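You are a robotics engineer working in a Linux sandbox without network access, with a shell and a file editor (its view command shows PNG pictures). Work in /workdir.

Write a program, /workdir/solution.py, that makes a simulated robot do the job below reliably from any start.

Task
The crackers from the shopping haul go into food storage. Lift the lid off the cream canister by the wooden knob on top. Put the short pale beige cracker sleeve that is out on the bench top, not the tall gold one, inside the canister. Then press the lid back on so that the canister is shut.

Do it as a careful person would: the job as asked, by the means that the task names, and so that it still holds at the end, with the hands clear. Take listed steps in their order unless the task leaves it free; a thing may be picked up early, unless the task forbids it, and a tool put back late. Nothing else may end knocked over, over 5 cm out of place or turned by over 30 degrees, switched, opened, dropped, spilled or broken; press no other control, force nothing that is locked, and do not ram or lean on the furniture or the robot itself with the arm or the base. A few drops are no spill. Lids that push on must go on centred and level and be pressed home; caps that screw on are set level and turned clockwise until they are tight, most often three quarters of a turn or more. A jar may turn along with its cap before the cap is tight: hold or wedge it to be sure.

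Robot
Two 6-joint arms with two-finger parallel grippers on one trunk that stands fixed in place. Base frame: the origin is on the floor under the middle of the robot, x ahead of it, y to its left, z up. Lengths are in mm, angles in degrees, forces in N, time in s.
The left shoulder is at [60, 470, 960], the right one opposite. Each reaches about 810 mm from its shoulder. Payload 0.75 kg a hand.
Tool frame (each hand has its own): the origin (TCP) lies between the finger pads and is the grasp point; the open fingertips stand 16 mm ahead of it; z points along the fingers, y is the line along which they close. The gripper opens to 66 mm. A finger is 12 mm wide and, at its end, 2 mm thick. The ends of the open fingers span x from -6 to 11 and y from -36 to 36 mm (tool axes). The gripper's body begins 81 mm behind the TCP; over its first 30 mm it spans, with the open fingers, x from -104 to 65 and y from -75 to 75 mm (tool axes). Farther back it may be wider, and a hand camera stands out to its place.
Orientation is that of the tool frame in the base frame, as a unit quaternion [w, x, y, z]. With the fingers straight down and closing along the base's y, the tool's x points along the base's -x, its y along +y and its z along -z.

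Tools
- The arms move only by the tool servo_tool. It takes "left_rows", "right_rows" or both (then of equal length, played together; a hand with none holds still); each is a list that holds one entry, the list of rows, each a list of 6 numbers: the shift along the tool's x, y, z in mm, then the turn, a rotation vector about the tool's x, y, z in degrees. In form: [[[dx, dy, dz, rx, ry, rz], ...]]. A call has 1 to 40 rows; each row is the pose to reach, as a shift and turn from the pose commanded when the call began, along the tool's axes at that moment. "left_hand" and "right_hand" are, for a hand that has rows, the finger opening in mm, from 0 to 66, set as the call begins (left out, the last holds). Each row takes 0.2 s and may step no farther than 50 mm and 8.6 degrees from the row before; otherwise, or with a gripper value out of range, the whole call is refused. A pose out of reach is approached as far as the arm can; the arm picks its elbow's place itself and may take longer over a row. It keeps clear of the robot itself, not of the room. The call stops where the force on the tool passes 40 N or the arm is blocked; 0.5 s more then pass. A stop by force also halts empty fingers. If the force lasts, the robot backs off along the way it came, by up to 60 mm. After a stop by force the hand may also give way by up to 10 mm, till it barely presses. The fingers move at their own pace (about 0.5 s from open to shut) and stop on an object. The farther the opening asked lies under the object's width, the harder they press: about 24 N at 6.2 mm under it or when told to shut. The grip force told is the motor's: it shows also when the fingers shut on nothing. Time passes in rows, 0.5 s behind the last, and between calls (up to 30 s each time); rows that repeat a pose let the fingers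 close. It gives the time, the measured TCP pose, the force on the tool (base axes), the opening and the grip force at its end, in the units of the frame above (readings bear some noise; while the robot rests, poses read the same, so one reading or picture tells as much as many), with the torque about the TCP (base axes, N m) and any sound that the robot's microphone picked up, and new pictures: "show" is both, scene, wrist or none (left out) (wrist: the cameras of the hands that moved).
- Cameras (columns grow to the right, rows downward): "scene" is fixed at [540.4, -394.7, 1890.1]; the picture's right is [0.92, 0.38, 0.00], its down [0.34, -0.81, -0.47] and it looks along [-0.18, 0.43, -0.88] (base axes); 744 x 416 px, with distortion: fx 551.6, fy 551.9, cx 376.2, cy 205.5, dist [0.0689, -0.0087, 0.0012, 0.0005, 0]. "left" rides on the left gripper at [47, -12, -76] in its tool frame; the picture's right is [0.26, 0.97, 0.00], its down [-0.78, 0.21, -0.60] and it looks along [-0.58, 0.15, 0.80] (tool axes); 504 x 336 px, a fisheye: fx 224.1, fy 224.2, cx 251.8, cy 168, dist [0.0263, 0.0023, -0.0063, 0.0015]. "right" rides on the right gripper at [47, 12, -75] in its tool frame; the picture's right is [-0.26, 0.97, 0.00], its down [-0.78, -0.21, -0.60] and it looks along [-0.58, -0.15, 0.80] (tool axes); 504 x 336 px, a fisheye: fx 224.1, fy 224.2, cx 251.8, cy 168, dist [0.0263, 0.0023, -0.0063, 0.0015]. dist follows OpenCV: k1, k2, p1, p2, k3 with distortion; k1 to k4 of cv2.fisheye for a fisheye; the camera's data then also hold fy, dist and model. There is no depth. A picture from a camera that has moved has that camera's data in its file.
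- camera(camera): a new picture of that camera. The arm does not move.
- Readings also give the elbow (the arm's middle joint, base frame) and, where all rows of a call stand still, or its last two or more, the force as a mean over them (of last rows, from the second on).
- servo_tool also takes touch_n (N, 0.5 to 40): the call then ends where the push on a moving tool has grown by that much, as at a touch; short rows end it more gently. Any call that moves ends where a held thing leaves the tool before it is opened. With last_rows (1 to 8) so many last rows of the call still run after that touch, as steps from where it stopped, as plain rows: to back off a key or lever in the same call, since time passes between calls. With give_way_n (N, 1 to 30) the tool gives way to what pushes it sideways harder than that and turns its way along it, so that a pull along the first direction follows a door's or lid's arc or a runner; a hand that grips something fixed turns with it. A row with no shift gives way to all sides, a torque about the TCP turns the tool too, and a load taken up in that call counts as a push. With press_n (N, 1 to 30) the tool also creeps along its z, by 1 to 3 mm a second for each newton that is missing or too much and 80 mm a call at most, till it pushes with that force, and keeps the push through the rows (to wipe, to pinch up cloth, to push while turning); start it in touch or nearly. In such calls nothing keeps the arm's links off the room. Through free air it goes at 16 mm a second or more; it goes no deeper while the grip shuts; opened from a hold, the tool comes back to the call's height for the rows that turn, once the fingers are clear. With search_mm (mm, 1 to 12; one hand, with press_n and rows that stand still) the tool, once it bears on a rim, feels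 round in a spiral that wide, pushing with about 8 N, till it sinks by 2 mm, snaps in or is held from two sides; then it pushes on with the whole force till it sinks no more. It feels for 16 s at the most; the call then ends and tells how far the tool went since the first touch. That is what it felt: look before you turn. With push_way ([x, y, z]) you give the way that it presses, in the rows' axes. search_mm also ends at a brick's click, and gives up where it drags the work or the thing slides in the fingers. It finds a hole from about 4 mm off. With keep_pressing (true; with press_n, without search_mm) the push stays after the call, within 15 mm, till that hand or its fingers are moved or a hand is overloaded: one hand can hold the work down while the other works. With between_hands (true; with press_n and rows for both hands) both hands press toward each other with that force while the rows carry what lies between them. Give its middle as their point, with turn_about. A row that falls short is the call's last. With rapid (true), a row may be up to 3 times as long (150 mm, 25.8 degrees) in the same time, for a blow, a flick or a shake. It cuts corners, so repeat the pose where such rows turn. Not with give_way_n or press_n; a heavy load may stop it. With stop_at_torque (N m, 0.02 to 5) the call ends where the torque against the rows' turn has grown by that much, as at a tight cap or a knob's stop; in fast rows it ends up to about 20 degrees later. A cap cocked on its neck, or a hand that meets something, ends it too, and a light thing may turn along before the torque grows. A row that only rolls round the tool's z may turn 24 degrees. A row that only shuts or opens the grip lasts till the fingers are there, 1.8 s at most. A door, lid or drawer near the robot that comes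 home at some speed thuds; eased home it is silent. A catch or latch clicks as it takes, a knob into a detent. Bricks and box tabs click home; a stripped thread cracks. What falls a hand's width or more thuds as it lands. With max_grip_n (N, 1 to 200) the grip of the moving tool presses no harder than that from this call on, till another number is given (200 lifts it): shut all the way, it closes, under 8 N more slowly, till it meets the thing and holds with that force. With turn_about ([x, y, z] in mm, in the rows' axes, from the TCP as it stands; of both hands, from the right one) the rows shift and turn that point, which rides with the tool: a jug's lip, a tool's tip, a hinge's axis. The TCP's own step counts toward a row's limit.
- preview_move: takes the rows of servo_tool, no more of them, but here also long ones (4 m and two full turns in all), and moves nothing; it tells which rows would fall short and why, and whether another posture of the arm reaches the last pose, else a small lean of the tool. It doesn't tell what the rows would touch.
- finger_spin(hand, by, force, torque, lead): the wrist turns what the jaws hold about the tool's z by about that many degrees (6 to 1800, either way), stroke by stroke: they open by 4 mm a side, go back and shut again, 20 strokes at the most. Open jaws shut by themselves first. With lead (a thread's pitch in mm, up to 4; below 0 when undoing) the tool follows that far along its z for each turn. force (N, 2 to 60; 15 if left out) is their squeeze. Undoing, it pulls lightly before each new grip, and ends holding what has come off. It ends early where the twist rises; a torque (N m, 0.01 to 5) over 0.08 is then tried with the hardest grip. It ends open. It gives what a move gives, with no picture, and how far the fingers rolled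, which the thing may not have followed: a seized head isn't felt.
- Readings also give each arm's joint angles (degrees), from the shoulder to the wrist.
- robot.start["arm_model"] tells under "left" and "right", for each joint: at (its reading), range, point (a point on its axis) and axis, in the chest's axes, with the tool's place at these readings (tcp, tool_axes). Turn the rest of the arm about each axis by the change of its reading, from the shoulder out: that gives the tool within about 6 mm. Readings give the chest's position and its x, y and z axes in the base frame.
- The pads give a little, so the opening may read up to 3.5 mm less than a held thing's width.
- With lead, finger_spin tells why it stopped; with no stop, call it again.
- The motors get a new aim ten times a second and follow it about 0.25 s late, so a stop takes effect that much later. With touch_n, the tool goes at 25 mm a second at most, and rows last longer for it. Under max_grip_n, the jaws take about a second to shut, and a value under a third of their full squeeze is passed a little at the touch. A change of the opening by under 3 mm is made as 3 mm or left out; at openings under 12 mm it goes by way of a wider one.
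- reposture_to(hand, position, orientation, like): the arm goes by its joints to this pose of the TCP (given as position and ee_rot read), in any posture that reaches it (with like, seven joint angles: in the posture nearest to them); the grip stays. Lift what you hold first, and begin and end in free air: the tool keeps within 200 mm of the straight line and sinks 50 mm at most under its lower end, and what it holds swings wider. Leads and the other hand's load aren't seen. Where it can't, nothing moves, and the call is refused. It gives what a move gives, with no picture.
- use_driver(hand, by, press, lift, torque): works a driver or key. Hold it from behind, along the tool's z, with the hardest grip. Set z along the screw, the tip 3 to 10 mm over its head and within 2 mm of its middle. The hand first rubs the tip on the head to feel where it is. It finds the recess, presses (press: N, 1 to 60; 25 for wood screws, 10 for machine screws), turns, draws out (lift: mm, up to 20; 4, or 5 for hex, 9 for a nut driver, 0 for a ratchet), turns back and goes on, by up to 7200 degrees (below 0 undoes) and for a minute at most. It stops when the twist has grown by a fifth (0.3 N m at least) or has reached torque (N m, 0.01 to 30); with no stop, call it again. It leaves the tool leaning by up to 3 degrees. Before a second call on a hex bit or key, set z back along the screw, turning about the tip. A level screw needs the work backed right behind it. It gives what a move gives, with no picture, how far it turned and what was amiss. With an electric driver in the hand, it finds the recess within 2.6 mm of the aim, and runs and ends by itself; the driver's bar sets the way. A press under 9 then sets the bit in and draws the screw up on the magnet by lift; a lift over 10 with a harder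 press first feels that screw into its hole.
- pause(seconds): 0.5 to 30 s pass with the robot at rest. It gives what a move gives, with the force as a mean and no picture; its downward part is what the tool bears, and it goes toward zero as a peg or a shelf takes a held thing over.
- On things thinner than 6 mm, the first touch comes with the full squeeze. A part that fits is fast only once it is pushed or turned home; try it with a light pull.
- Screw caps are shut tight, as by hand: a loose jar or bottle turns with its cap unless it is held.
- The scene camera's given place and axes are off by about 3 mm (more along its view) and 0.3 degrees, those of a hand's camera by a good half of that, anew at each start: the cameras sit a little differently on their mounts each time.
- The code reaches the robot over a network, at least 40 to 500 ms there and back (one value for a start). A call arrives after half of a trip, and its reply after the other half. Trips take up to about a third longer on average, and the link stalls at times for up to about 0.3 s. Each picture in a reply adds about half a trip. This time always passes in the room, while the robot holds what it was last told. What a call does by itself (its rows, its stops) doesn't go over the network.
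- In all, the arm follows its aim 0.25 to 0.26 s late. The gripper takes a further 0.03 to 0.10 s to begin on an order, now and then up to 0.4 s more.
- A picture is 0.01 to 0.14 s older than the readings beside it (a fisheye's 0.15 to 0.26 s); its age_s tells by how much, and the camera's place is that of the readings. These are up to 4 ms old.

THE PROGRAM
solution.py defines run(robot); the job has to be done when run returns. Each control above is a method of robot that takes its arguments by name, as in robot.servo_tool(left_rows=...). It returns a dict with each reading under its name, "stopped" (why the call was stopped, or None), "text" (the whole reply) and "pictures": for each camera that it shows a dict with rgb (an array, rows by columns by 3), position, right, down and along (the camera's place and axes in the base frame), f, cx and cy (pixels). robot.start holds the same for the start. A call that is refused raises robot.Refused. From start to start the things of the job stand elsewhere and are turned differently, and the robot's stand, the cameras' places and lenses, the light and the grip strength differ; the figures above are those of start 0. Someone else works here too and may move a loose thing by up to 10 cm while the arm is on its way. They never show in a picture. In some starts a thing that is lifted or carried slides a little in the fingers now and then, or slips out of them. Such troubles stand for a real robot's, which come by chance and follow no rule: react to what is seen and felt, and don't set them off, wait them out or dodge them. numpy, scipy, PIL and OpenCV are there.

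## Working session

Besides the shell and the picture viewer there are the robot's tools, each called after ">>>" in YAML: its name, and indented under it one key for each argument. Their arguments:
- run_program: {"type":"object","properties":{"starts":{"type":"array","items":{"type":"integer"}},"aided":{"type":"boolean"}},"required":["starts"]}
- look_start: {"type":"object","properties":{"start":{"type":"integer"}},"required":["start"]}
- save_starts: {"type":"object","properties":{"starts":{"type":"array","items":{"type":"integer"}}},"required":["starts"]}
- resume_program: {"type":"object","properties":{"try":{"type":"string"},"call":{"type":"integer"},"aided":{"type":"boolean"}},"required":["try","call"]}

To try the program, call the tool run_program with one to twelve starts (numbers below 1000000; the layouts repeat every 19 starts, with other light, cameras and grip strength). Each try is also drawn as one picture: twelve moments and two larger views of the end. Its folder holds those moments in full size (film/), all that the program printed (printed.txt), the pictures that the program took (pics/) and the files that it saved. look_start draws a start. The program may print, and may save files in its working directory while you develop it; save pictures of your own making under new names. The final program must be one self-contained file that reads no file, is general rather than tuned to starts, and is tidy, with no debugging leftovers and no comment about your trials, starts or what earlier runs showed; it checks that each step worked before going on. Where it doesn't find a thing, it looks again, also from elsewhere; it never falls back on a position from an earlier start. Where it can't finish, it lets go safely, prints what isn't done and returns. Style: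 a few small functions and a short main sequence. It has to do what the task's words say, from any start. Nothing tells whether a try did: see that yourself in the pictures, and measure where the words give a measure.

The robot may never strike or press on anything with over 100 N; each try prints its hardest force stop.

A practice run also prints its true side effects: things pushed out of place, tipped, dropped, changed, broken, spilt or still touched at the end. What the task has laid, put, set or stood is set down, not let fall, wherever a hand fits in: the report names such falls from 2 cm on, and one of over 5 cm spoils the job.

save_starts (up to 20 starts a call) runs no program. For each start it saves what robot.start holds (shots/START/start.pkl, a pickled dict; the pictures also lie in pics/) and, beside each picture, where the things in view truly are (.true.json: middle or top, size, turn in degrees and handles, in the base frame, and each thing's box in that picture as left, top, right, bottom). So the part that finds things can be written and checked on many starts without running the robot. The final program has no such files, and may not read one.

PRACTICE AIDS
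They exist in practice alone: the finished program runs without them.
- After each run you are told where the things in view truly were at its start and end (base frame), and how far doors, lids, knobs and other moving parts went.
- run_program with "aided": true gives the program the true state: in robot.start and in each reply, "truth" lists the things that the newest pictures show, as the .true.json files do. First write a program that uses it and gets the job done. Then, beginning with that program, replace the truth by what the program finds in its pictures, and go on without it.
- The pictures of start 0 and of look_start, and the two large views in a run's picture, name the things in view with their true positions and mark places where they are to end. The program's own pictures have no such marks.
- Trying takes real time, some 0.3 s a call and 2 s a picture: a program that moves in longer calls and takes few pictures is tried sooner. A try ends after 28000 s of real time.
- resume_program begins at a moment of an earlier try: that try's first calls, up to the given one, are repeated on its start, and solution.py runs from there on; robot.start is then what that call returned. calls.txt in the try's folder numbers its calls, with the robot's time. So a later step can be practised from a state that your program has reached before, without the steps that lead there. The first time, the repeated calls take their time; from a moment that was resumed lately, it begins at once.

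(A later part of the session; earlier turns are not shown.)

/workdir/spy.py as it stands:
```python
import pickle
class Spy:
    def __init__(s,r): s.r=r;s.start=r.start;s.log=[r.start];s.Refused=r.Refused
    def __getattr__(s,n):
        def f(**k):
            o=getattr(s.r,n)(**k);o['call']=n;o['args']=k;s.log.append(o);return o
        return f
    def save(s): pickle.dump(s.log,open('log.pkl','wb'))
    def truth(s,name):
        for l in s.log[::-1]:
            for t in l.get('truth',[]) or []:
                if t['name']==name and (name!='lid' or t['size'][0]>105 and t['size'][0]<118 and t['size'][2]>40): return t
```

```bash
cd /workdir; sed -n 420,900p job.py
```

```text
    def travel(self, pos, rot):
        """Goes by the joints: for the empty hand, high over the bench."""
        self.twist = np.eye(3)
        self.follow(np.linspace(self.q, self.inverse(pos, rot), 4)[1:])

    def rise(self, height):
        """Swings up from the shoulder alone, which is nearly straight up and never out of reach."""
        swing = np.degrees((height - self.pos[2]) / apart(self.pos, self.shoulder))
        if swing > 1:
            self.follow(self.q - np.linspace(0, swing, int(swing) + 2)[1:, None] * np.eye(6)[1])

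    def fingers(self, opening):
        """Opens or shuts the fingers, with the arm neither pushing nor pulling."""
        self.send([self.q - self.friction(self.q).mean(0)] * 6, **{self.side + "_hand": opening})

    def view(self):
        """The hand camera's picture. The fingers are what has been dark in all pictures with this opening."""
        view = View(self.robot.camera(camera=self.side)["pictures"][self.side])
        view.eye, view.axes = self.pos + self.twist @ (view.eye - self.pos), view.axes @ self.twist.T
        opening = round(self.width / 22)
        self.blind[opening] = self.blind.get(opening, True) & (view.lab[..., 0] < 36)
        view.clear = 1 - cv2.dilate(self.blind[opening].astype(np.float32), np.ones((7, 7)))
        return view

    def level(self, thing):
        """Takes a thing just seen to stand truly upright, and corrects the hand's orientation by it."""
        fix = thing.righting()
        self.twist, self.rot = fix @ self.twist, fix @ self.rot
        return thing.turned(fix, self.pos)


# ---------------------------------------------------------------- planning

def hand_points(opening):
    """Points all over the fingers, the gripper's body and the wrist, in the tool frame."""
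    fingers = [(x * (6 + 0.3 * s), y * (opening / 2 + 3 + 0.42 * s), 16 - s)
               for s in range(0, 97, 8) for x in (-1, 0, 1) for y in (-1, 1)]
    body = product(np.linspace(-104, 65, 9), np.linspace(-75, 75, 7), (-81, -135))
    return np.vstack([fingers, list(body), lathe((50, -170), (50, -220))[::4]])


def in_hand(thing, pos, rot):
    """A thing's pose in the frame of a hand at this pose."""
    return replace(thing, pos=rot.T @ (thing.pos - pos), rot=rot.T @ thing.rot)


def carrying(held, pos, rot):
    """The pose of a hand with this orientation that brings the foot of what it holds to pos."""
    return pos - rot @ held.pos, rot


def margin(arm, poses, obstacles, load=None):
    """How safe a way through hand poses is, in mm: from the obstacles, the bench and the joints' limits."""
    corners = np.array([p for p, _ in poses]), np.array([r for _, r in poses])
    if leeway(arm.inverse(*corners)) < 0:
        return -np.inf
    places, rots = map(np.concatenate, zip(*[between(a, b, 6) for a, b in zip(poses[:1] + poses, poses)]))
    points = hand_points(OPEN) @ rots.transpose(0, 2, 1) + places[:, None]
    joints = arm.inverse(places, rots)
    gaps = [22, 10 + 2 * leeway(joints), joints[:, 2].min() - 28, points[..., 2].min() - BENCH]
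    if load:
        points = np.hstack([points, load.place(load.shape.parts[0][0][::4]) @ rots.transpose(0, 2, 1) + places[:, None]])
    for thing in obstacles:
        gap = np.maximum(apart(points, thing.pos) - thing.shape.radius, points[..., 2] - thing.pos[2] - thing.shape.height)
        gaps.append(gap.min())
    return min(gaps)


@dataclass
class Plan:
    """Which hand takes a thing, how, and where it brings it."""
    arm: Arm
    thing: Thing
    azimuth: float
    lean: float
    depth: float              # the TCP under the thing's top
    goal: np.ndarray = None
    swing: float = 0.0        # how far the thing is turned on the way
    tip: float = 0.0          # further lean of the raised hand, which eases the reach
    margin: float = 0.0

    def merit(self):
        return self.margin - 0.5 * abs(self.lean - 30) - 0.05 * (abs(self.swing) + self.tip)

    def grip(self, thing=None, lift=0):
        """The hand's pose on or over the thing, square to its faces if it has any."""
        thing, azimuth = thing or self.thing, self.azimuth
        if thing.shape is SLEEVE:
            azimuth += (bearing(thing.rot[:, 0]) - azimuth + 45) % 90 - 45
        return thing.pos + UP * (thing.shape.height - self.depth + lift), hand_rot(azimuth, self.lean + self.tip * (lift > 0))

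    def lookout(self, thing=None):
        """The pose from which the hand first looks at the thing."""
        pos, rot = self.grip(thing, 1)
        return at_height(pos - 125 * rot[:, 2], HIGH), rot

    def rate(self, route, obstacles):
        """Rates the way to the thing and on along route(plan, held)."""
        self.margin = margin(self.arm, [self.lookout(), self.grip(lift=45), self.grip()], obstacles)
        if self.margin > 0:
            held = in_hand(self.thing, *self.grip())
            self.margin = min(self.margin, margin(self.arm, [self.grip()] + route(self, held), obstacles, held))
        return self


def best(plans):
    return max((plan for plan in plans if plan and plan.margin > 3), key=Plan.merit, default=None)


def lid_grips(arms, lid):
    for arm, offset, lean in product(arms, (0, 22, -22, 40, -40), (32, 40, 47)):
        yield Plan(arm, lid, bearing(lid.pos - arm.shoulder) + offset, lean, 1.5)


def sleeve_grips(arms, sleeve, depth):
    for arm, face, lean in product(arms, range(0, 360, 90), (20, 30, 37, 44, 52, 60)):
        azimuth = bearing(sleeve.rot[:, 0]) + face
        if heading(azimuth) @ heading(bearing(sleeve.pos - arm.shoulder)) > 0.2:
            yield Plan(arm, sleeve, azimuth, lean, depth)


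def shifting_route(plan, held):
    """Up, across to just over the goal, turning by the plan's swing."""
    start, rot = plan.thing.pos, plan.grip()[1]
    z = max(start[2], plan.goal[2]) + (42 if held.shape == LID else 20)
    turned = turn(UP * plan.swing) @ rot
    return [carrying(held, at_height(start, z), rot), carrying(held, at_height(plan.goal, z), turned),
            carrying(held, plan.goal + UP * 16, turned)]


def stowing_route(plan, held):
    """Up, tipped, and over the canister's mouth."""
    start, tipped = plan.thing.pos, plan.grip(lift=1)[1]
    over = plan.goal + UP * (RIM + 23 + 0.4 * plan.tip)
    return [carrying(held, start + UP * 50, tipped), carrying(held, at_height(start, over[2]), tipped), carrying(held, over, tipped)]


def stowing_plan(arms, sleeve, canister, obstacles):
    plans = []
    for grip, tip in product(sleeve_grips(arms, sleeve, 11), (0, 12, 22)):
        plan = replace(grip, goal=canister.pos, tip=tip).rate(stowing_route, obstacles + [canister])
        if plan.margin > 0:
            pos, rot = plan.grip(replace(sleeve, pos=canister.pos + UP * 70))
            plan.margin = min(plan.margin, margin(plan.arm, [(pos, rot), (pos - UP * 60, rot)], obstacles))
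            plans.append(plan)
    return best(plans)


# ---------------------------------------------------------------- the job

class Job:
    def __init__(self, robot):
        self.robot = robot
        self.arms = [Arm(robot, "left"), Arm(robot, "right")]
        self.things, self.views, self.sighted, self.row, self.relayed, self.stowed = {}, [], [], None, False, False

    def others(self, *shapes):
        return [thing for shape, thing in self.things.items() if shape not in shapes]

    @staticmethod
    def post(arm, aside=380):
        """A pose at the arm's own side from which its camera overlooks the bench."""
        side = np.sign(arm.shoulder[1])
        return np.array([290, side * aside, HIGH + 60]), hand_rot(-side * 15, 55)

    def park(self):
        for arm in self.arms:
            if np.linalg.norm(arm.pos - self.post(arm)[0]) > 25:
                arm.travel(*self.post(arm))
        return True

    def look_around(self):
        self.park()
        yield View(self.robot.camera(camera="scene")["pictures"]["scene"])
        for aside, arm in product((380, 220, 60), self.arms):
            arm.travel(*self.post(arm, aside))
            view = arm.view()
            self.park()
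            yield view

    def survey(self, *wanted):
        """Looks, from more and more places, till the wanted things are found."""
        sightings, self.sighted, self.views = self.sighted, [], []
        for view in self.look_around():
            self.views.append(view)
            sightings += recognise(view)
            found = sort_out(sightings)
            self.things.update(found)
            missing = [shape for shape in wanted if shape not in found]
            if not missing and (TALL in self.things and self.row and len(self.views) > 0 or len(self.views) >= (3 if TALL in self.things else 5)):
                return
        if missing:
            raise Setback(f"the {missing[0].name} was not found")

    def free_spots(self, radius, near):
        """Places in the row that the things stood in, the plainest and nearest to near first."""
        self.row = self.row or np.mean([thing.pos[0] for thing in self.things.values()])
        spots = np.array(list(product(self.row + np.linspace(-1, 1, 8) * (105 - radius), near[1] + np.arange(-200, 201, 20), [BENCH])))
        spots = spots[apart(spots, self.things[CANISTER].pos) > radius + 85]
        return spots[np.argsort(apart(spots, near) + 8 * np.min([clutter(view, spots, radius) for view in self.views], axis=0))]

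    def track(self, arm, thing, half=0, tilt=0.3):
        """Finds a thing again with the hand's camera, within half of where it was, and levels the hand by it."""
        view = self.look_past_load(arm) if arm.held else arm.view()
        starts = [thing] + guesses(view, thing.shape, thing.pos, half + 15, 6)
        fits = [fit(view, guess, 2 if arm.held else 8, tilt) for guess in starts]
        fits = [t for t in fits if convincing(view, t) and abs(t.pos[2] - thing.pos[2]) < 35]
        if not fits:
            raise Setback(f"the {thing.shape.name} is not where it was")
        return arm.level(max(fits, key=Thing.merit))

    def look_past_load(self, arm):
        view = arm.view()
        view.hide(self.check_hold(arm, view))
        return view

    def sight_canister(self, arm, canister, over):
        """Carries the load to a place near over where it leaves the canister's mouth in view, and finds that."""
        view, obstacles = self.look_past_load(arm), self.others(arm.held.shape)

        def merit(place):
            return view.shows(view.project(canister.place(MOUTH)[None] - place + arm.pos)).mean() - apart(place, over) / 400

        for place in sorted(plane(over, 150, 25).reshape(-1, 3), key=merit, reverse=True):
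            if place[0] > self.row - 100 and margin(arm, [(arm.pos, arm.rot), (place, arm.rot), (over, arm.rot)], obstacles, arm.held) > 5:
                self.carry(arm, (place, arm.rot))
                break
        return self.track(arm, canister, 120)

    def check_hold(self, arm, view=None):
        """Checks that the thing is still in the fingers, and measures how it sits there."""
        if arm.width < 12:
            raise Setback(f"the {arm.held.shape.name} is not in the fingers")
        view = view or arm.view()
        expected = replace(arm.held, pos=arm.pos + arm.rot @ arm.held.pos, rot=arm.rot @ arm.held.rot)
        thing = max((fit(view, replace(expected, pos=expected.pos - UP * slid), 8, 2) for slid in (0, 10)), key=Thing.merit)
        if thing.score < 0.6:
            return expected
        arm.held = in_hand(thing, arm.pos, arm.rot)
        return thing

    def pick(self, plan):
        """Goes to the thing by sight, step by step, and grips it."""
        arm, planned = plan.arm, plan.grip()
        arm.travel(*plan.lookout())
        thing = self.track(arm, plan.thing, 120, 0.3 if plan.thing.shape is LID else 4)
        if apart(thing.pos, plan.thing.pos) > 30 or np.linalg.norm(rotvec(plan.grip(thing)[1] @ planned[1].T)) > 15:
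            self.sighted = [replace(thing, pos=at_height(thing.pos, plan.thing.pos[2]), score=2)]
            raise Setback(f"the {thing.shape.name} has moved")
        for lift in (45, 45, 0, 0):
            if np.linalg.norm(arm.pos - plan.grip(thing, lift)[0]) > (5 if lift else 2.5):
                arm.settle(*plan.grip(thing, lift))
                thing = self.track(arm, thing, 0, 3 if thing.shape == LID else 0.3)
        if np.linalg.norm(arm.pos - plan.grip(thing)[0]) > 7:
            raise Setback(f"the fingers did not get round the {thing.shape.name}")
        arm.trail = [(arm.pos, arm.rot)]
        arm.fingers(0)
        plan.thing = replace(thing, shape=LID if thing.shape == LID else SLEEVE)
        arm.held = in_hand(plan.thing, arm.pos, arm.rot)
        arm.blind.pop(round(arm.width / 22), None)
        self.check_hold(arm)

    def carry(self, arm, *poses):
        for pos, rot in poses:
            arm.trail.append((arm.pos, arm.rot))
            arm.line(pos, rot, step=min(15, 2 + np.linalg.norm(pos - arm.pos) / 8))
            if arm.width < 12:
                raise Setback(f"the {arm.held.shape.name} slipped out of the fingers")

    def let_go(self, arm):
        """Frees the thing without dragging it, and opens fully once above it."""
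        arm.held = None
        if arm.width < OPEN - 3:
            arm.fingers(min(arm.width + 10, OPEN))
            arm.rise(arm.pos[2] + 45)
            arm.fingers(OPEN)

    def shift(self, plan):
        """Takes a thing and sets it down on the bench at the plan's goal."""
        arm, shift = plan.arm, plan.goal - plan.thing.pos
        self.pick(plan)
        plan.goal = plan.thing.pos + shift
        self.carry(arm, *shifting_route(plan, arm.held))
        self.check_hold(arm)
        arm.line(*carrying(arm.held, plan.goal - UP * 5, arm.rot), step=3, touching=True)
        self.let_go(arm)

    def back_off(self):
        """After a setback: what is still held goes back where it was taken, and the hands go clear."""
        for arm in self.arms:
            while arm.held and arm.trail and arm.width > 12:
                arm.line(*arm.trail.pop(), step=8, touching=True)
            self.let_go(arm)
            arm.rise(HIGH)

    def take_lid_off(self):
        self.survey(LID, CANISTER)
        lid = self.things[LID]
        if lid.shape is SEATED_LID:
            nearest = min(self.arms, key=lambda arm: apart(arm.shoulder, lid.pos))
            aside = lid.pos + 185 * np.sign(nearest.shoulder[1]) * heading(90)
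            spots = self.free_spots(LID.radius, aside)[:30:3]
            plan = best(replace(grip, goal=spot).rate(shifting_route, self.others(LID, CANISTER))
                        for spot in spots for grip in lid_grips([nearest], lid))
            if not plan:
                raise Setback("there is no way to put the lid aside")
            self.shift(plan)
            return False
        return True

    def relay_plan(self, sleeve, canister):
        """A move of the sleeve over the bench to where a hand can take it on into the canister."""
        obstacles, options = self.others(SLEEVE, CANISTER), []
        taker = min(self.arms, key=lambda arm: apart(arm.shoulder, canister.pos))
        near = canister.pos + 140 * unit(sleeve.pos - canister.pos) + 70 * unit(taker.shoulder - canister.pos)
        spots = self.free_spots(SLEEVE.radius, near)[:30]
        for spot, swing in product(spots, range(-45, 45, 15)):
            onward = stowing_plan([taker], Thing(SLEEVE, spot, turn(UP * swing) @ sleeve.rot), canister, obstacles)
            if onward:
                options.append((onward.merit(), spot, swing))
        plans = [(merit, best(replace(grip, goal=spot, swing=swing).rate(shifting_route, obstacles + [canister])
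                              for grip in sleeve_grips(self.arms, sleeve, 20)))
                 for merit, spot, swing in sorted(options, key=lambda option: -option[0])[:25]]
        return max(((merit + plan.merit(), plan) for merit, plan in plans if plan), key=lambda pair: pair[0], default=(0, None))[1]

    def stow(self, plan, canister):
        arm = plan.arm
        self.pick(plan)
        plan.goal, rot = at_height(canister.pos, plan.thing.pos[2]), plan.grip()[1]
        lifted, high, over = stowing_route(plan, arm.held)
        self.carry(arm, lifted, high)
        plan.goal = self.sight_canister(arm, replace(canister, pos=plan.goal), over[0]).pos
        self.carry(arm, stowing_route(plan, arm.held)[2], carrying(arm.held, plan.goal + UP * 70, rot))
        self.check_hold(arm)
        pos, _ = carrying(arm.held, plan.goal + 10 * heading(plan.azimuth), rot)
        fingers_at_rim = plan.goal[2] + RIM - 31 + 0.6 * plan.lean
        arm.line(at_height(pos, max(pos[2], fingers_at_rim)), rot, step=5, touching=True)
        sleeve = arm.pos + arm.rot @ arm.held.pos
        self.let_go(arm)
        self.track(arm, Thing(STOWED, at_height(sleeve, plan.goal[2] + 4), plan.thing.rot), 20)

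    def put_sleeve_in(self):
        self.survey(CANISTER, SLEEVE)
        sleeve, canister = self.things[SLEEVE], self.things[CANISTER]
        direct = stowing_plan(self.arms, sleeve, canister, self.others(SLEEVE, CANISTER))
        relay = None if direct and (direct.merit() > 12 or self.relayed) else self.relay_plan(sleeve, canister)
        if relay:
            self.relayed = True
            self.shift(relay)
        elif direct:
            self.stow(direct, canister)
            return True
        else:
            raise Setback("there is no way to bring the sleeve to the canister")
        return False

    def press_lid_on(self):
        self.survey(LID, CANISTER)
        lid, canister = self.things[LID], self.things[CANISTER]
        plan = best(replace(grip, goal=canister.pos + UP * SEATED).rate(shifting_route, self.others(LID, CANISTER))
                    for grip in lid_grips(self.arms, lid))
        if not plan:
            raise Setback("there is no way to bring the lid to the canister")
        arm, rot = plan.arm, plan.grip()[1]
        arm.travel(*plan.lookout(Thing(LID, plan.goal)))
        canister = self.track(arm, canister, 120, 4)
        for lift in (42, 25):
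            arm.settle(canister.pos + UP * (SEATED + 42 + lift), rot)
            canister = self.track(arm, canister)
        twist = arm.twist
        arm.rise(HIGH)
        self.pick(plan)
        plan.goal = canister.pos + UP * SEATED
        self.carry(arm, shifting_route(plan, arm.held)[0])
        arm.rot, arm.twist = twist @ arm.twist.T @ arm.rot, twist
        if apart(self.sight_canister(arm, canister, carrying(arm.held, plan.goal + UP * 42, rot)[0]).pos, canister.pos) > 18:
            raise Setback("the canister has moved")
        rot = turn(np.degrees(np.cross(rot @ arm.held.rot[:, 2], UP))) @ rot
        self.carry(arm, carrying(arm.held, plan.goal + UP * 42, rot))
        arm.trail.append((arm.pos, arm.rot))
        self.check_hold(arm)
        pos, _ = carrying(arm.held, plan.goal, rot)
        arm.settle(pos + UP * 19, rot, within=0.8, tries=6)
        arm.sounds.clear()
        for lift in (10, 2, -5, -10):
            arm.line(pos + UP * lift, rot, step=2, touching=True)
            if "snap" in arm.sounds:
                break
            if lift < 5 and arm.pos[2] > pos[2] + 9:
                raise Setback("the lid came down on the rim")
        if "snap" not in arm.sounds:
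            raise Setback("the lid did not snap home")
        self.let_go(arm)
        return arm.sounds[-1] == "snap"


def persist(job, step, rounds=8):
    """Repeats a step till it reports its work done. Returns None then, else the last trouble."""
    trouble = "it could not be confirmed"
    for _ in range(rounds):
        try:
            job.back_off()
            if step():
                return None
        except (Setback, job.robot.Refused) as setback:
            trouble = str(setback)
            print("Starting over:", trouble)
    return trouble


def run(robot):
    job = Job(robot)
    steps = [("taking the lid off", job.take_lid_off),
             ("putting the sleeve in", job.put_sleeve_in),
             ("pressing the lid on", job.press_lid_on)]
    for number, (name, step) in enumerate(steps):
        trouble = persist(job, step)
        if trouble:
            print("Not done:", ", ".join(name for name, _ in steps[number:]), "-", trouble)
            break
    persist(job, job.park)
```

```bash
cd /workdir; cat devrun.py; cat ed.py; cat pics.py; cat frc.py
```

```text
import importlib,pickle,time,sys,traceback
import numpy as np
import job as J
from spy import Spy
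np.set_printoptions(precision=1,suppress=True,linewidth=200)
def run(robot,entry=None):
    robot=Spy(robot);ev=[]
    def T():
        o=''
        for n,k in (('lid','lid'),('canister','can'),('chicken cracker sleeve','slv')):
            t=robot.truth(n)
            if t: o+=' %s %d,%d,%d/%d'%(k,*t['centre'],t['tilt'])
        return o and ' |'+o
    out=open('dev.txt','w')
    def P(*a): print('%3d'%(len(robot.log)-1),*a,T(),file=out,flush=True)
    def th(t): return '%s %s r%s %.2f/%.2f'%(t.shape.name,t.pos,J.rotvec(t.rot),t.score,t.seen)
    def wrap(cls,name,after):
        f=getattr(cls,name)
        def g(*a,**k):
            t0=time.process_time()
            r=f(*a,**k);after(r,time.process_time()-t0,*a,**k);return r
        setattr(cls,name,g)
    def view(v,dt,arm): ev.append((len(robot.log)-1,'view',arm.twist.copy(),arm.pos.copy(),v.clear>0.5))
    wrap(J.Arm,'view',view)
    wrap(J.Arm,'level',lambda r,dt,arm,t:(P('   see',th(t),'tcp',arm.pos,'q2 %.0f'%arm.q[2]),ev.append((len(robot.log)-1,'see',t.shape.name,t.pos,t.rot))))
    wrap(J.Job,'check_hold',lambda r,dt,job,arm,v=None:P('   held',th(r),'in hand',arm.held.pos,'w',arm.width))
    wrap(J.Job,'survey',lambda r,dt,job,*w:P('survey %d views %.1fs'%(len(job.views),dt),'; '.join('%s %s %.2f'%(t.shape.name[:5],t.pos.round().astype(int),t.score) for t in job.things.values())))
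    f=J.Job.pick
    def pick(job,p,*a,**k):
        P('PICK',p.arm.side,p.thing.shape.name,'az %.0f lean %.0f+%.0f swing %.0f margin %.1f'%(p.azimuth,p.lean,p.tip,p.swing,p.margin),'goal',p.goal);return f(job,p,*a,**k)
    J.Job.pick=pick
    def line(r,dt,arm,pos,rot,step=15,touching=False):
        if touching or arm.held is not None and step==8: P('   %s'%('touch' if touching else 'settle'),'err',arm.pos-pos,'w',arm.width,arm.sounds[-1:])
    wrap(J.Arm,'line',line)
    init=J.Setback.__init__
    def si(self,*a): P('SETBACK',*a);Exception.__init__(self,*a)
    J.Setback.__init__=si
    def sent(r,dt,arm,*a,**k):
        if r: P('STOP',r[:70],'q2 %.0f'%arm.q[2])
    wrap(J.Arm,'send',sent)
    try: (entry or J.run)(robot)
    except Exception:
        P(traceback.format_exc());print('CRASH',traceback.format_exc().splitlines()[-1])
    finally:
        P('end');robot.save();pickle.dump(ev,open('ev.pkl','wb'))
class Ed:
    def __init__(s,f='job.py'): s.f=f;s.s=open(f).read()
    def rep(s,a,b,new):
        i=s.s.index(a);j=s.s.index(b,i);s.s=s.s[:i]+new+s.s[j:]
    def sub(s,a,b):
        assert a in s.s,a
        s.s=s.s.replace(a,b)
    def save(s): open(s.f,'w').write(s.s)
import sys,pickle,cv2
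from vis import sheet
L=pickle.load(open(sys.argv[1]+'/log.pkl','rb'));ims=[]
idx=[int(x) for x in sys.argv[3:]] or range(len(L))
for i in idx:
    for c,p in (L[i].get('pictures') or {}).items():
        im=p['rgb'][:,:,::-1].copy()
        if c=='scene': im=cv2.resize(im,(504,282))
        cv2.putText(im,f'{i} {c}',(5,20),0,.6,(0,0,255),2);ims.append(im)
sheet(ims,int(sys.argv[2]),'view/a.png')
import pickle,sys,numpy as np
np.set_printoptions(precision=1,suppress=True,linewidth=200)
L=pickle.load(open(sys.argv[1]+'/log.pkl','rb'))
for i in range(int(sys.argv[2]),min(int(sys.argv[3])+1,len(L))):
    l=L[i]
    if l.get('call')!='servo_tool': continue
    s=[k for k in l['args'] if k.endswith('rows')][0][:-5]
    print(i,s,len(l['args'][s+'_rows'][0]),'pos',np.array(l[s+'_position']),'F',np.array(l[s+'_ft_force']),'|%.0f|'%np.linalg.norm(l[s+'_ft_force']),'q',np.delete(l[s+'_joint angles'],2),'w',l[s+'_grip_width'],(l['stopped'] or '')[:20])
```

>>> run_program:
  starts: [0,3,4,14,21,34]
  aided: true

```text
start 0: the program ran to its end; ended at 421 s after 142 calls; force stops 0; side effects: none; picture: runs/014_start0/film.png
truly, at the start (base frame, mm): canister middle [501.0, -45.0, 927.0], turned -90.0 degrees; chicken cracker sleeve middle [481.0, 155.0, 920.0], turned -90.0 degrees; lid middle [501.0, -45.0, 1003.0], turned -90.0 degrees; butter cracker sleeve middle [491.0, 325.0, 959.0], turned -90.0 degrees
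truly, at the end (base frame, mm): canister middle [503.0, -49.0, 927.0], turned -90.0 degrees; chicken cracker sleeve middle [502.0, -53.0, 924.0], turned -64.0 degrees; butter cracker sleeve middle [491.0, 325.0, 959.0], turned -90.0 degrees; lid middle [503.0, -49.0, 1003.0], turned -93.0 degrees
truly, parts that move: clip turns from 0 (shut) to 100 (open) degrees: 0 at the start, 0 to 0 on the way, 0 at the end; ink pad lid turns from 0 (shut) to 180 (open) degrees: -0 at the start, -0 to -0 on the way, -0 at the end; bench scale tare button slides from 0 (shut) to 2 (open) mm: -0 at the start, -0 to -0 on the way, -0 at the end; print key slides from 0 (shut) to 3 (open) mm: -0 at the start, -0 to -0 on the way, -0 at the end; right bench cupboard door turns from 0 (shut) to 108 (open) degrees: 0 at the start, 0 to 0 on the way, 0 at the end; cash key slides from 0 (shut) to 3 (open) mm: -0 at the start, -0 to -0 on the way, -0 at the end; total key slides from 0 (shut) to 3 (open) mm: -0 at the start, -0 to -0 on the way, -0 at the end; no sale key slides from 0 (shut) to 3 (open) mm: -0 at the start, -0 to -0 on the way, -0 at the end
Starting over: the canister is not where it was
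Starting over: the canister is not where it was

start 3: the program ran to its end; ended at 369 s after 135 calls; force stops 0; side effects: none; picture: runs/014_start3/film.png
truly, at the start (base frame, mm): canister middle [551.0, -95.0, 927.0], turned -90.0 degrees; chicken cracker sleeve middle [531.0, 105.0, 920.0], turned -90.0 degrees; lid middle [551.0, -95.0, 1003.0], turned -90.0 degrees; butter cracker sleeve middle [541.0, 275.0, 959.0], turned -90.0 degrees
truly, at the end (base frame, mm): canister middle [545.0, -93.0, 927.0], turned -90.0 degrees; chicken cracker sleeve middle [554.0, -80.0, 924.0], turned -119.0 degrees; butter cracker sleeve middle [541.0, 275.0, 959.0], turned -90.0 degrees; lid middle [545.0, -93.0, 1003.0], turned -90.0 degrees
truly, parts that move: bench scale tare button slides from 0 (shut) to 2 (open) mm: -0 at the start, -0 to -0 on the way, -0 at the end; clip turns from 0 (shut) to 100 (open) degrees: 0 at the start, 0 to 0 on the way, 0 at the end; ink pad lid turns from 0 (shut) to 180 (open) degrees: -0 at the start, -0 to -0 on the way, -0 at the end; right bench cupboard door turns from 0 (shut) to 108 (open) degrees: 0 at the start, 0 to 0 on the way, 0 at the end; cash key slides from 0 (shut) to 3 (open) mm: -0 at the start, -0 to -0 on the way, -0 at the end; total key slides from 0 (shut) to 3 (open) mm: -0 at the start, -0 to -0 on the way, -0 at the end; no sale key slides from 0 (shut) to 3 (open) mm: -0 at the start, -0 to -0 on the way, -0 at the end; clear key slides from 0 (shut) to 3 (open) mm: -0 at the start, -0 to -0 on the way, -0 at the end

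start 4: the program ran to its end; ended at 481 s after 182 calls; force stops 0; side effects: none; picture: runs/014_start4/film.png
truly, at the start (base frame, mm): canister middle [401.0, -95.0, 927.0], turned -90.0 degrees; chicken cracker sleeve middle [381.0, 105.0, 920.0], turned -90.0 degrees; lid middle [401.0, -95.0, 1003.0], turned -90.0 degrees; butter cracker sleeve middle [391.0, 275.0, 959.0], turned -90.0 degrees; ink pad lid middle [583.0, 125.0, 876.0], turned to -0.0 degrees (shut 0.0, open 180.0); ink pad middle [584.0, 125.0, 865.0], turned -90.0 degrees; bench scale tare button middle [564.0, -255.0, 879.0], slid to -0.0 (shut 0.0, open 2.0)
truly, at the end (base frame, mm): canister middle [398.0, -95.0, 927.0], turned -94.0 degrees; chicken cracker sleeve middle [397.0, -94.0, 924.0], turned -70.0 degrees; butter cracker sleeve middle [391.0, 275.0, 959.0], turned -90.0 degrees; lid middle [398.0, -95.0, 1003.0], turned -67.0 degrees; clip middle [612.0, -315.0, 928.0], turned to 0.0 degrees (shut 0.0, open 100.0); large food tub lid middle [620.0, -460.0, 936.0], turned -87.0 degrees; bench scale tare button middle [564.0, -255.0, 879.0], slid to -0.0 (shut 0.0, open 2.0)
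truly, parts that move: ink pad lid turns from 0 (shut) to 180 (open) degrees: -0 at the start, -0 to -0 on the way, -0 at the end; bench scale tare button slides from 0 (shut) to 2 (open) mm: -0 at the start, -0 to -0 on the way, -0 at the end; clip turns from 0 (shut) to 100 (open) degrees: 0 at the start, 0 to 0 on the way, 0 at the end; print key slides from 0 (shut) to 3 (open) mm: -0 at the start, -0 to -0 on the way, -0 at the end; right bench cupboard door turns from 0 (shut) to 108 (open) degrees: 0 at the start, 0 to 0 on the way, 0 at the end; cash key slides from 0 (shut) to 3 (open) mm: -0 at the start, -0 to -0 on the way, -0 at the end; total key slides from 0 (shut) to 3 (open) mm: -0 at the start, -0 to -0 on the way, -0 at the end; no sale key slides from 0 (shut) to 3 (open) mm: -0 at the start, -0 to -0 on the way, -0 at the end
Starting over: the lid is not in the fingers
Starting over: the lid is not in the fingers

start 14: the program ran to its end; ended at 359 s after 130 calls; force stops 0; side effects: none; picture: runs/014_start14/film.png
truly, at the start (base frame, mm): canister middle [451.0, -95.0, 927.0], turned -90.0 degrees; chicken cracker sleeve middle [431.0, 105.0, 920.0], turned -90.0 degrees; lid middle [451.0, -95.0, 1003.0], turned -90.0 degrees; butter cracker sleeve middle [441.0, 275.0, 959.0], turned -90.0 degrees; flap middle [628.0, 706.0, 1072.0], turned to -0.0 degrees (shut 0.0, open 170.0)
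truly, at the end (base frame, mm): canister middle [451.0, -83.0, 927.0], turned -88.0 degrees; chicken cracker sleeve middle [468.0, -82.0, 924.0], turned -74.0 degrees; butter cracker sleeve middle [441.0, 275.0, 959.0], turned -90.0 degrees; lid middle [451.0, -84.0, 1002.0], turned -86.0 degrees
truly, parts that move: flap turns from 0 (shut) to 170 (open) degrees: -0 at the start, -0 to -0 on the way, -0 at the end; bench scale tare button slides from 0 (shut) to 2 (open) mm: -0 at the start, -0 to -0 on the way, -0 at the end; clip turns from 0 (shut) to 100 (open) degrees: 0 at the start, 0 to 0 on the way, 0 at the end; ink pad lid turns from 0 (shut) to 180 (open) degrees: -0 at the start, -0 to -0 on the way, -0 at the end; print key slides from 0 (shut) to 3 (open) mm: -0 at the start, -0 to -0 on the way, -0 at the end; right bench cupboard door turns from 0 (shut) to 108 (open) degrees: 0 at the start, 0 to 0 on the way, 0 at the end; cash key slides from 0 (shut) to 3 (open) mm: -0 at the start, -0 to -0 on the way, -0 at the end; total key slides from 0 (shut) to 3 (open) mm: -0 at the start, -0 to -0 on the way, -0 at the end

start 21: the program ran to its end; ended at 795 s after 248 calls; force stops 0; side effects: none; picture: runs/014_start21/film.png
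truly, at the start (base frame, mm): canister middle [501.0, -45.0, 927.0], turned -90.0 degrees; chicken cracker sleeve middle [481.0, 155.0, 920.0], turned -90.0 degrees; butter cracker sleeve middle [491.0, 325.0, 959.0], turned -90.0 degrees; lid middle [501.0, -45.0, 1003.0], turned -90.0 degrees
truly, at the end (base frame, mm): canister middle [499.0, -39.0, 927.0], turned -91.0 degrees; chicken cracker sleeve middle [512.0, -33.0, 924.0], turned -77.0 degrees; butter cracker sleeve middle [491.0, 325.0, 959.0], turned -90.0 degrees; lid middle [502.0, -232.0, 882.0], turned -92.0 degrees
truly, parts that move: bench scale tare button slides from 0 (shut) to 2 (open) mm: -0 at the start, -0 to -0 on the way, -0 at the end; clip turns from 0 (shut) to 100 (open) degrees: 0 at the start, 0 to 0 on the way, 0 at the end; ink pad lid turns from 0 (shut) to 180 (open) degrees: -0 at the start, -0 to -0 on the way, -0 at the end; print key slides from 0 (shut) to 3 (open) mm: -0 at the start, -0 to -0 on the way, -0 at the end; right bench cupboard door turns from 0 (shut) to 108 (open) degrees: 0 at the start, 0 to 0 on the way, 0 at the end; cash key slides from 0 (shut) to 3 (open) mm: -0 at the start, -0 to -0 on the way, -0 at the end; total key slides from 0 (shut) to 3 (open) mm: -0 at the start, -0 to -0 on the way, -0 at the end; no sale key slides from 0 (shut) to 3 (open) mm: -0 at the start, -0 to -0 on the way, -0 at the end
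Starting over: the lid came down on the rim
Starting over: the lid came down on the rim
Starting over: the canister was not found
Starting over: the canister was not found
Starting over: the canister is not where it was
Starting over: there is no way to bring the lid to the canister
Starting over: the canister is not where it was
Starting over: there is no way to bring the lid to the canister
Not done: pressing the lid on - there is no way to bring the lid to the canister

start 34: the program ran to its end; ended at 997 s after 360 calls; force stops 0; side effects: none; picture: runs/014_start34/film.png
truly, at the start (base frame, mm): canister middle [551.0, -95.0, 927.0], turned -90.0 degrees; chicken cracker sleeve middle [531.0, 105.0, 920.0], turned -90.0 degrees; lid middle [551.0, -95.0, 1003.0], turned -90.0 degrees; butter cracker sleeve middle [541.0, 275.0, 959.0], turned -90.0 degrees
truly, at the end (base frame, mm): canister middle [548.0, -91.0, 927.0], turned -89.0 degrees; chicken cracker sleeve middle [558.0, -73.0, 924.0], turned -116.0 degrees; butter cracker sleeve middle [541.0, 275.0, 959.0], turned -90.0 degrees; lid middle [548.0, -91.0, 1003.0], turned -80.0 degrees
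truly, parts that move: bench scale tare button slides from 0 (shut) to 2 (open) mm: -0 at the start, -0 to -0 on the way, -0 at the end; clip turns from 0 (shut) to 100 (open) degrees: 0 at the start, 0 to 0 on the way, 0 at the end; ink pad lid turns from 0 (shut) to 180 (open) degrees: -0 at the start, -0 to -0 on the way, -0 at the end; print key slides from 0 (shut) to 3 (open) mm: -0 at the start, -0 to -0 on the way, -0 at the end; right bench cupboard door turns from 0 (shut) to 108 (open) degrees: 0 at the start, 0 to 0 on the way, 0 at the end; cash key slides from 0 (shut) to 3 (open) mm: -0 at the start, -0 to -0 on the way, -0 at the end; total key slides from 0 (shut) to 3 (open) mm: -0 at the start, -0 to -0 on the way, -0 at the end; no sale key slides from 0 (shut) to 3 (open) mm: -0 at the start, -0 to -0 on the way, -0 at the end
Starting over: the right arm was stopped in row 11 (right hand): the held thing left the tool; the commanded pose is now the measured one
Starting over: the lid is not in the fingers
Starting over: the right arm was stopped in row 9 (right hand): the held thing left the tool; the commanded pose is now the measured one
Starting over: the lid is not in the fingers
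Starting over: the lid is not in the fingers
Starting over: the lid came down on the rim
Starting over: the lid is not in the fingers
```

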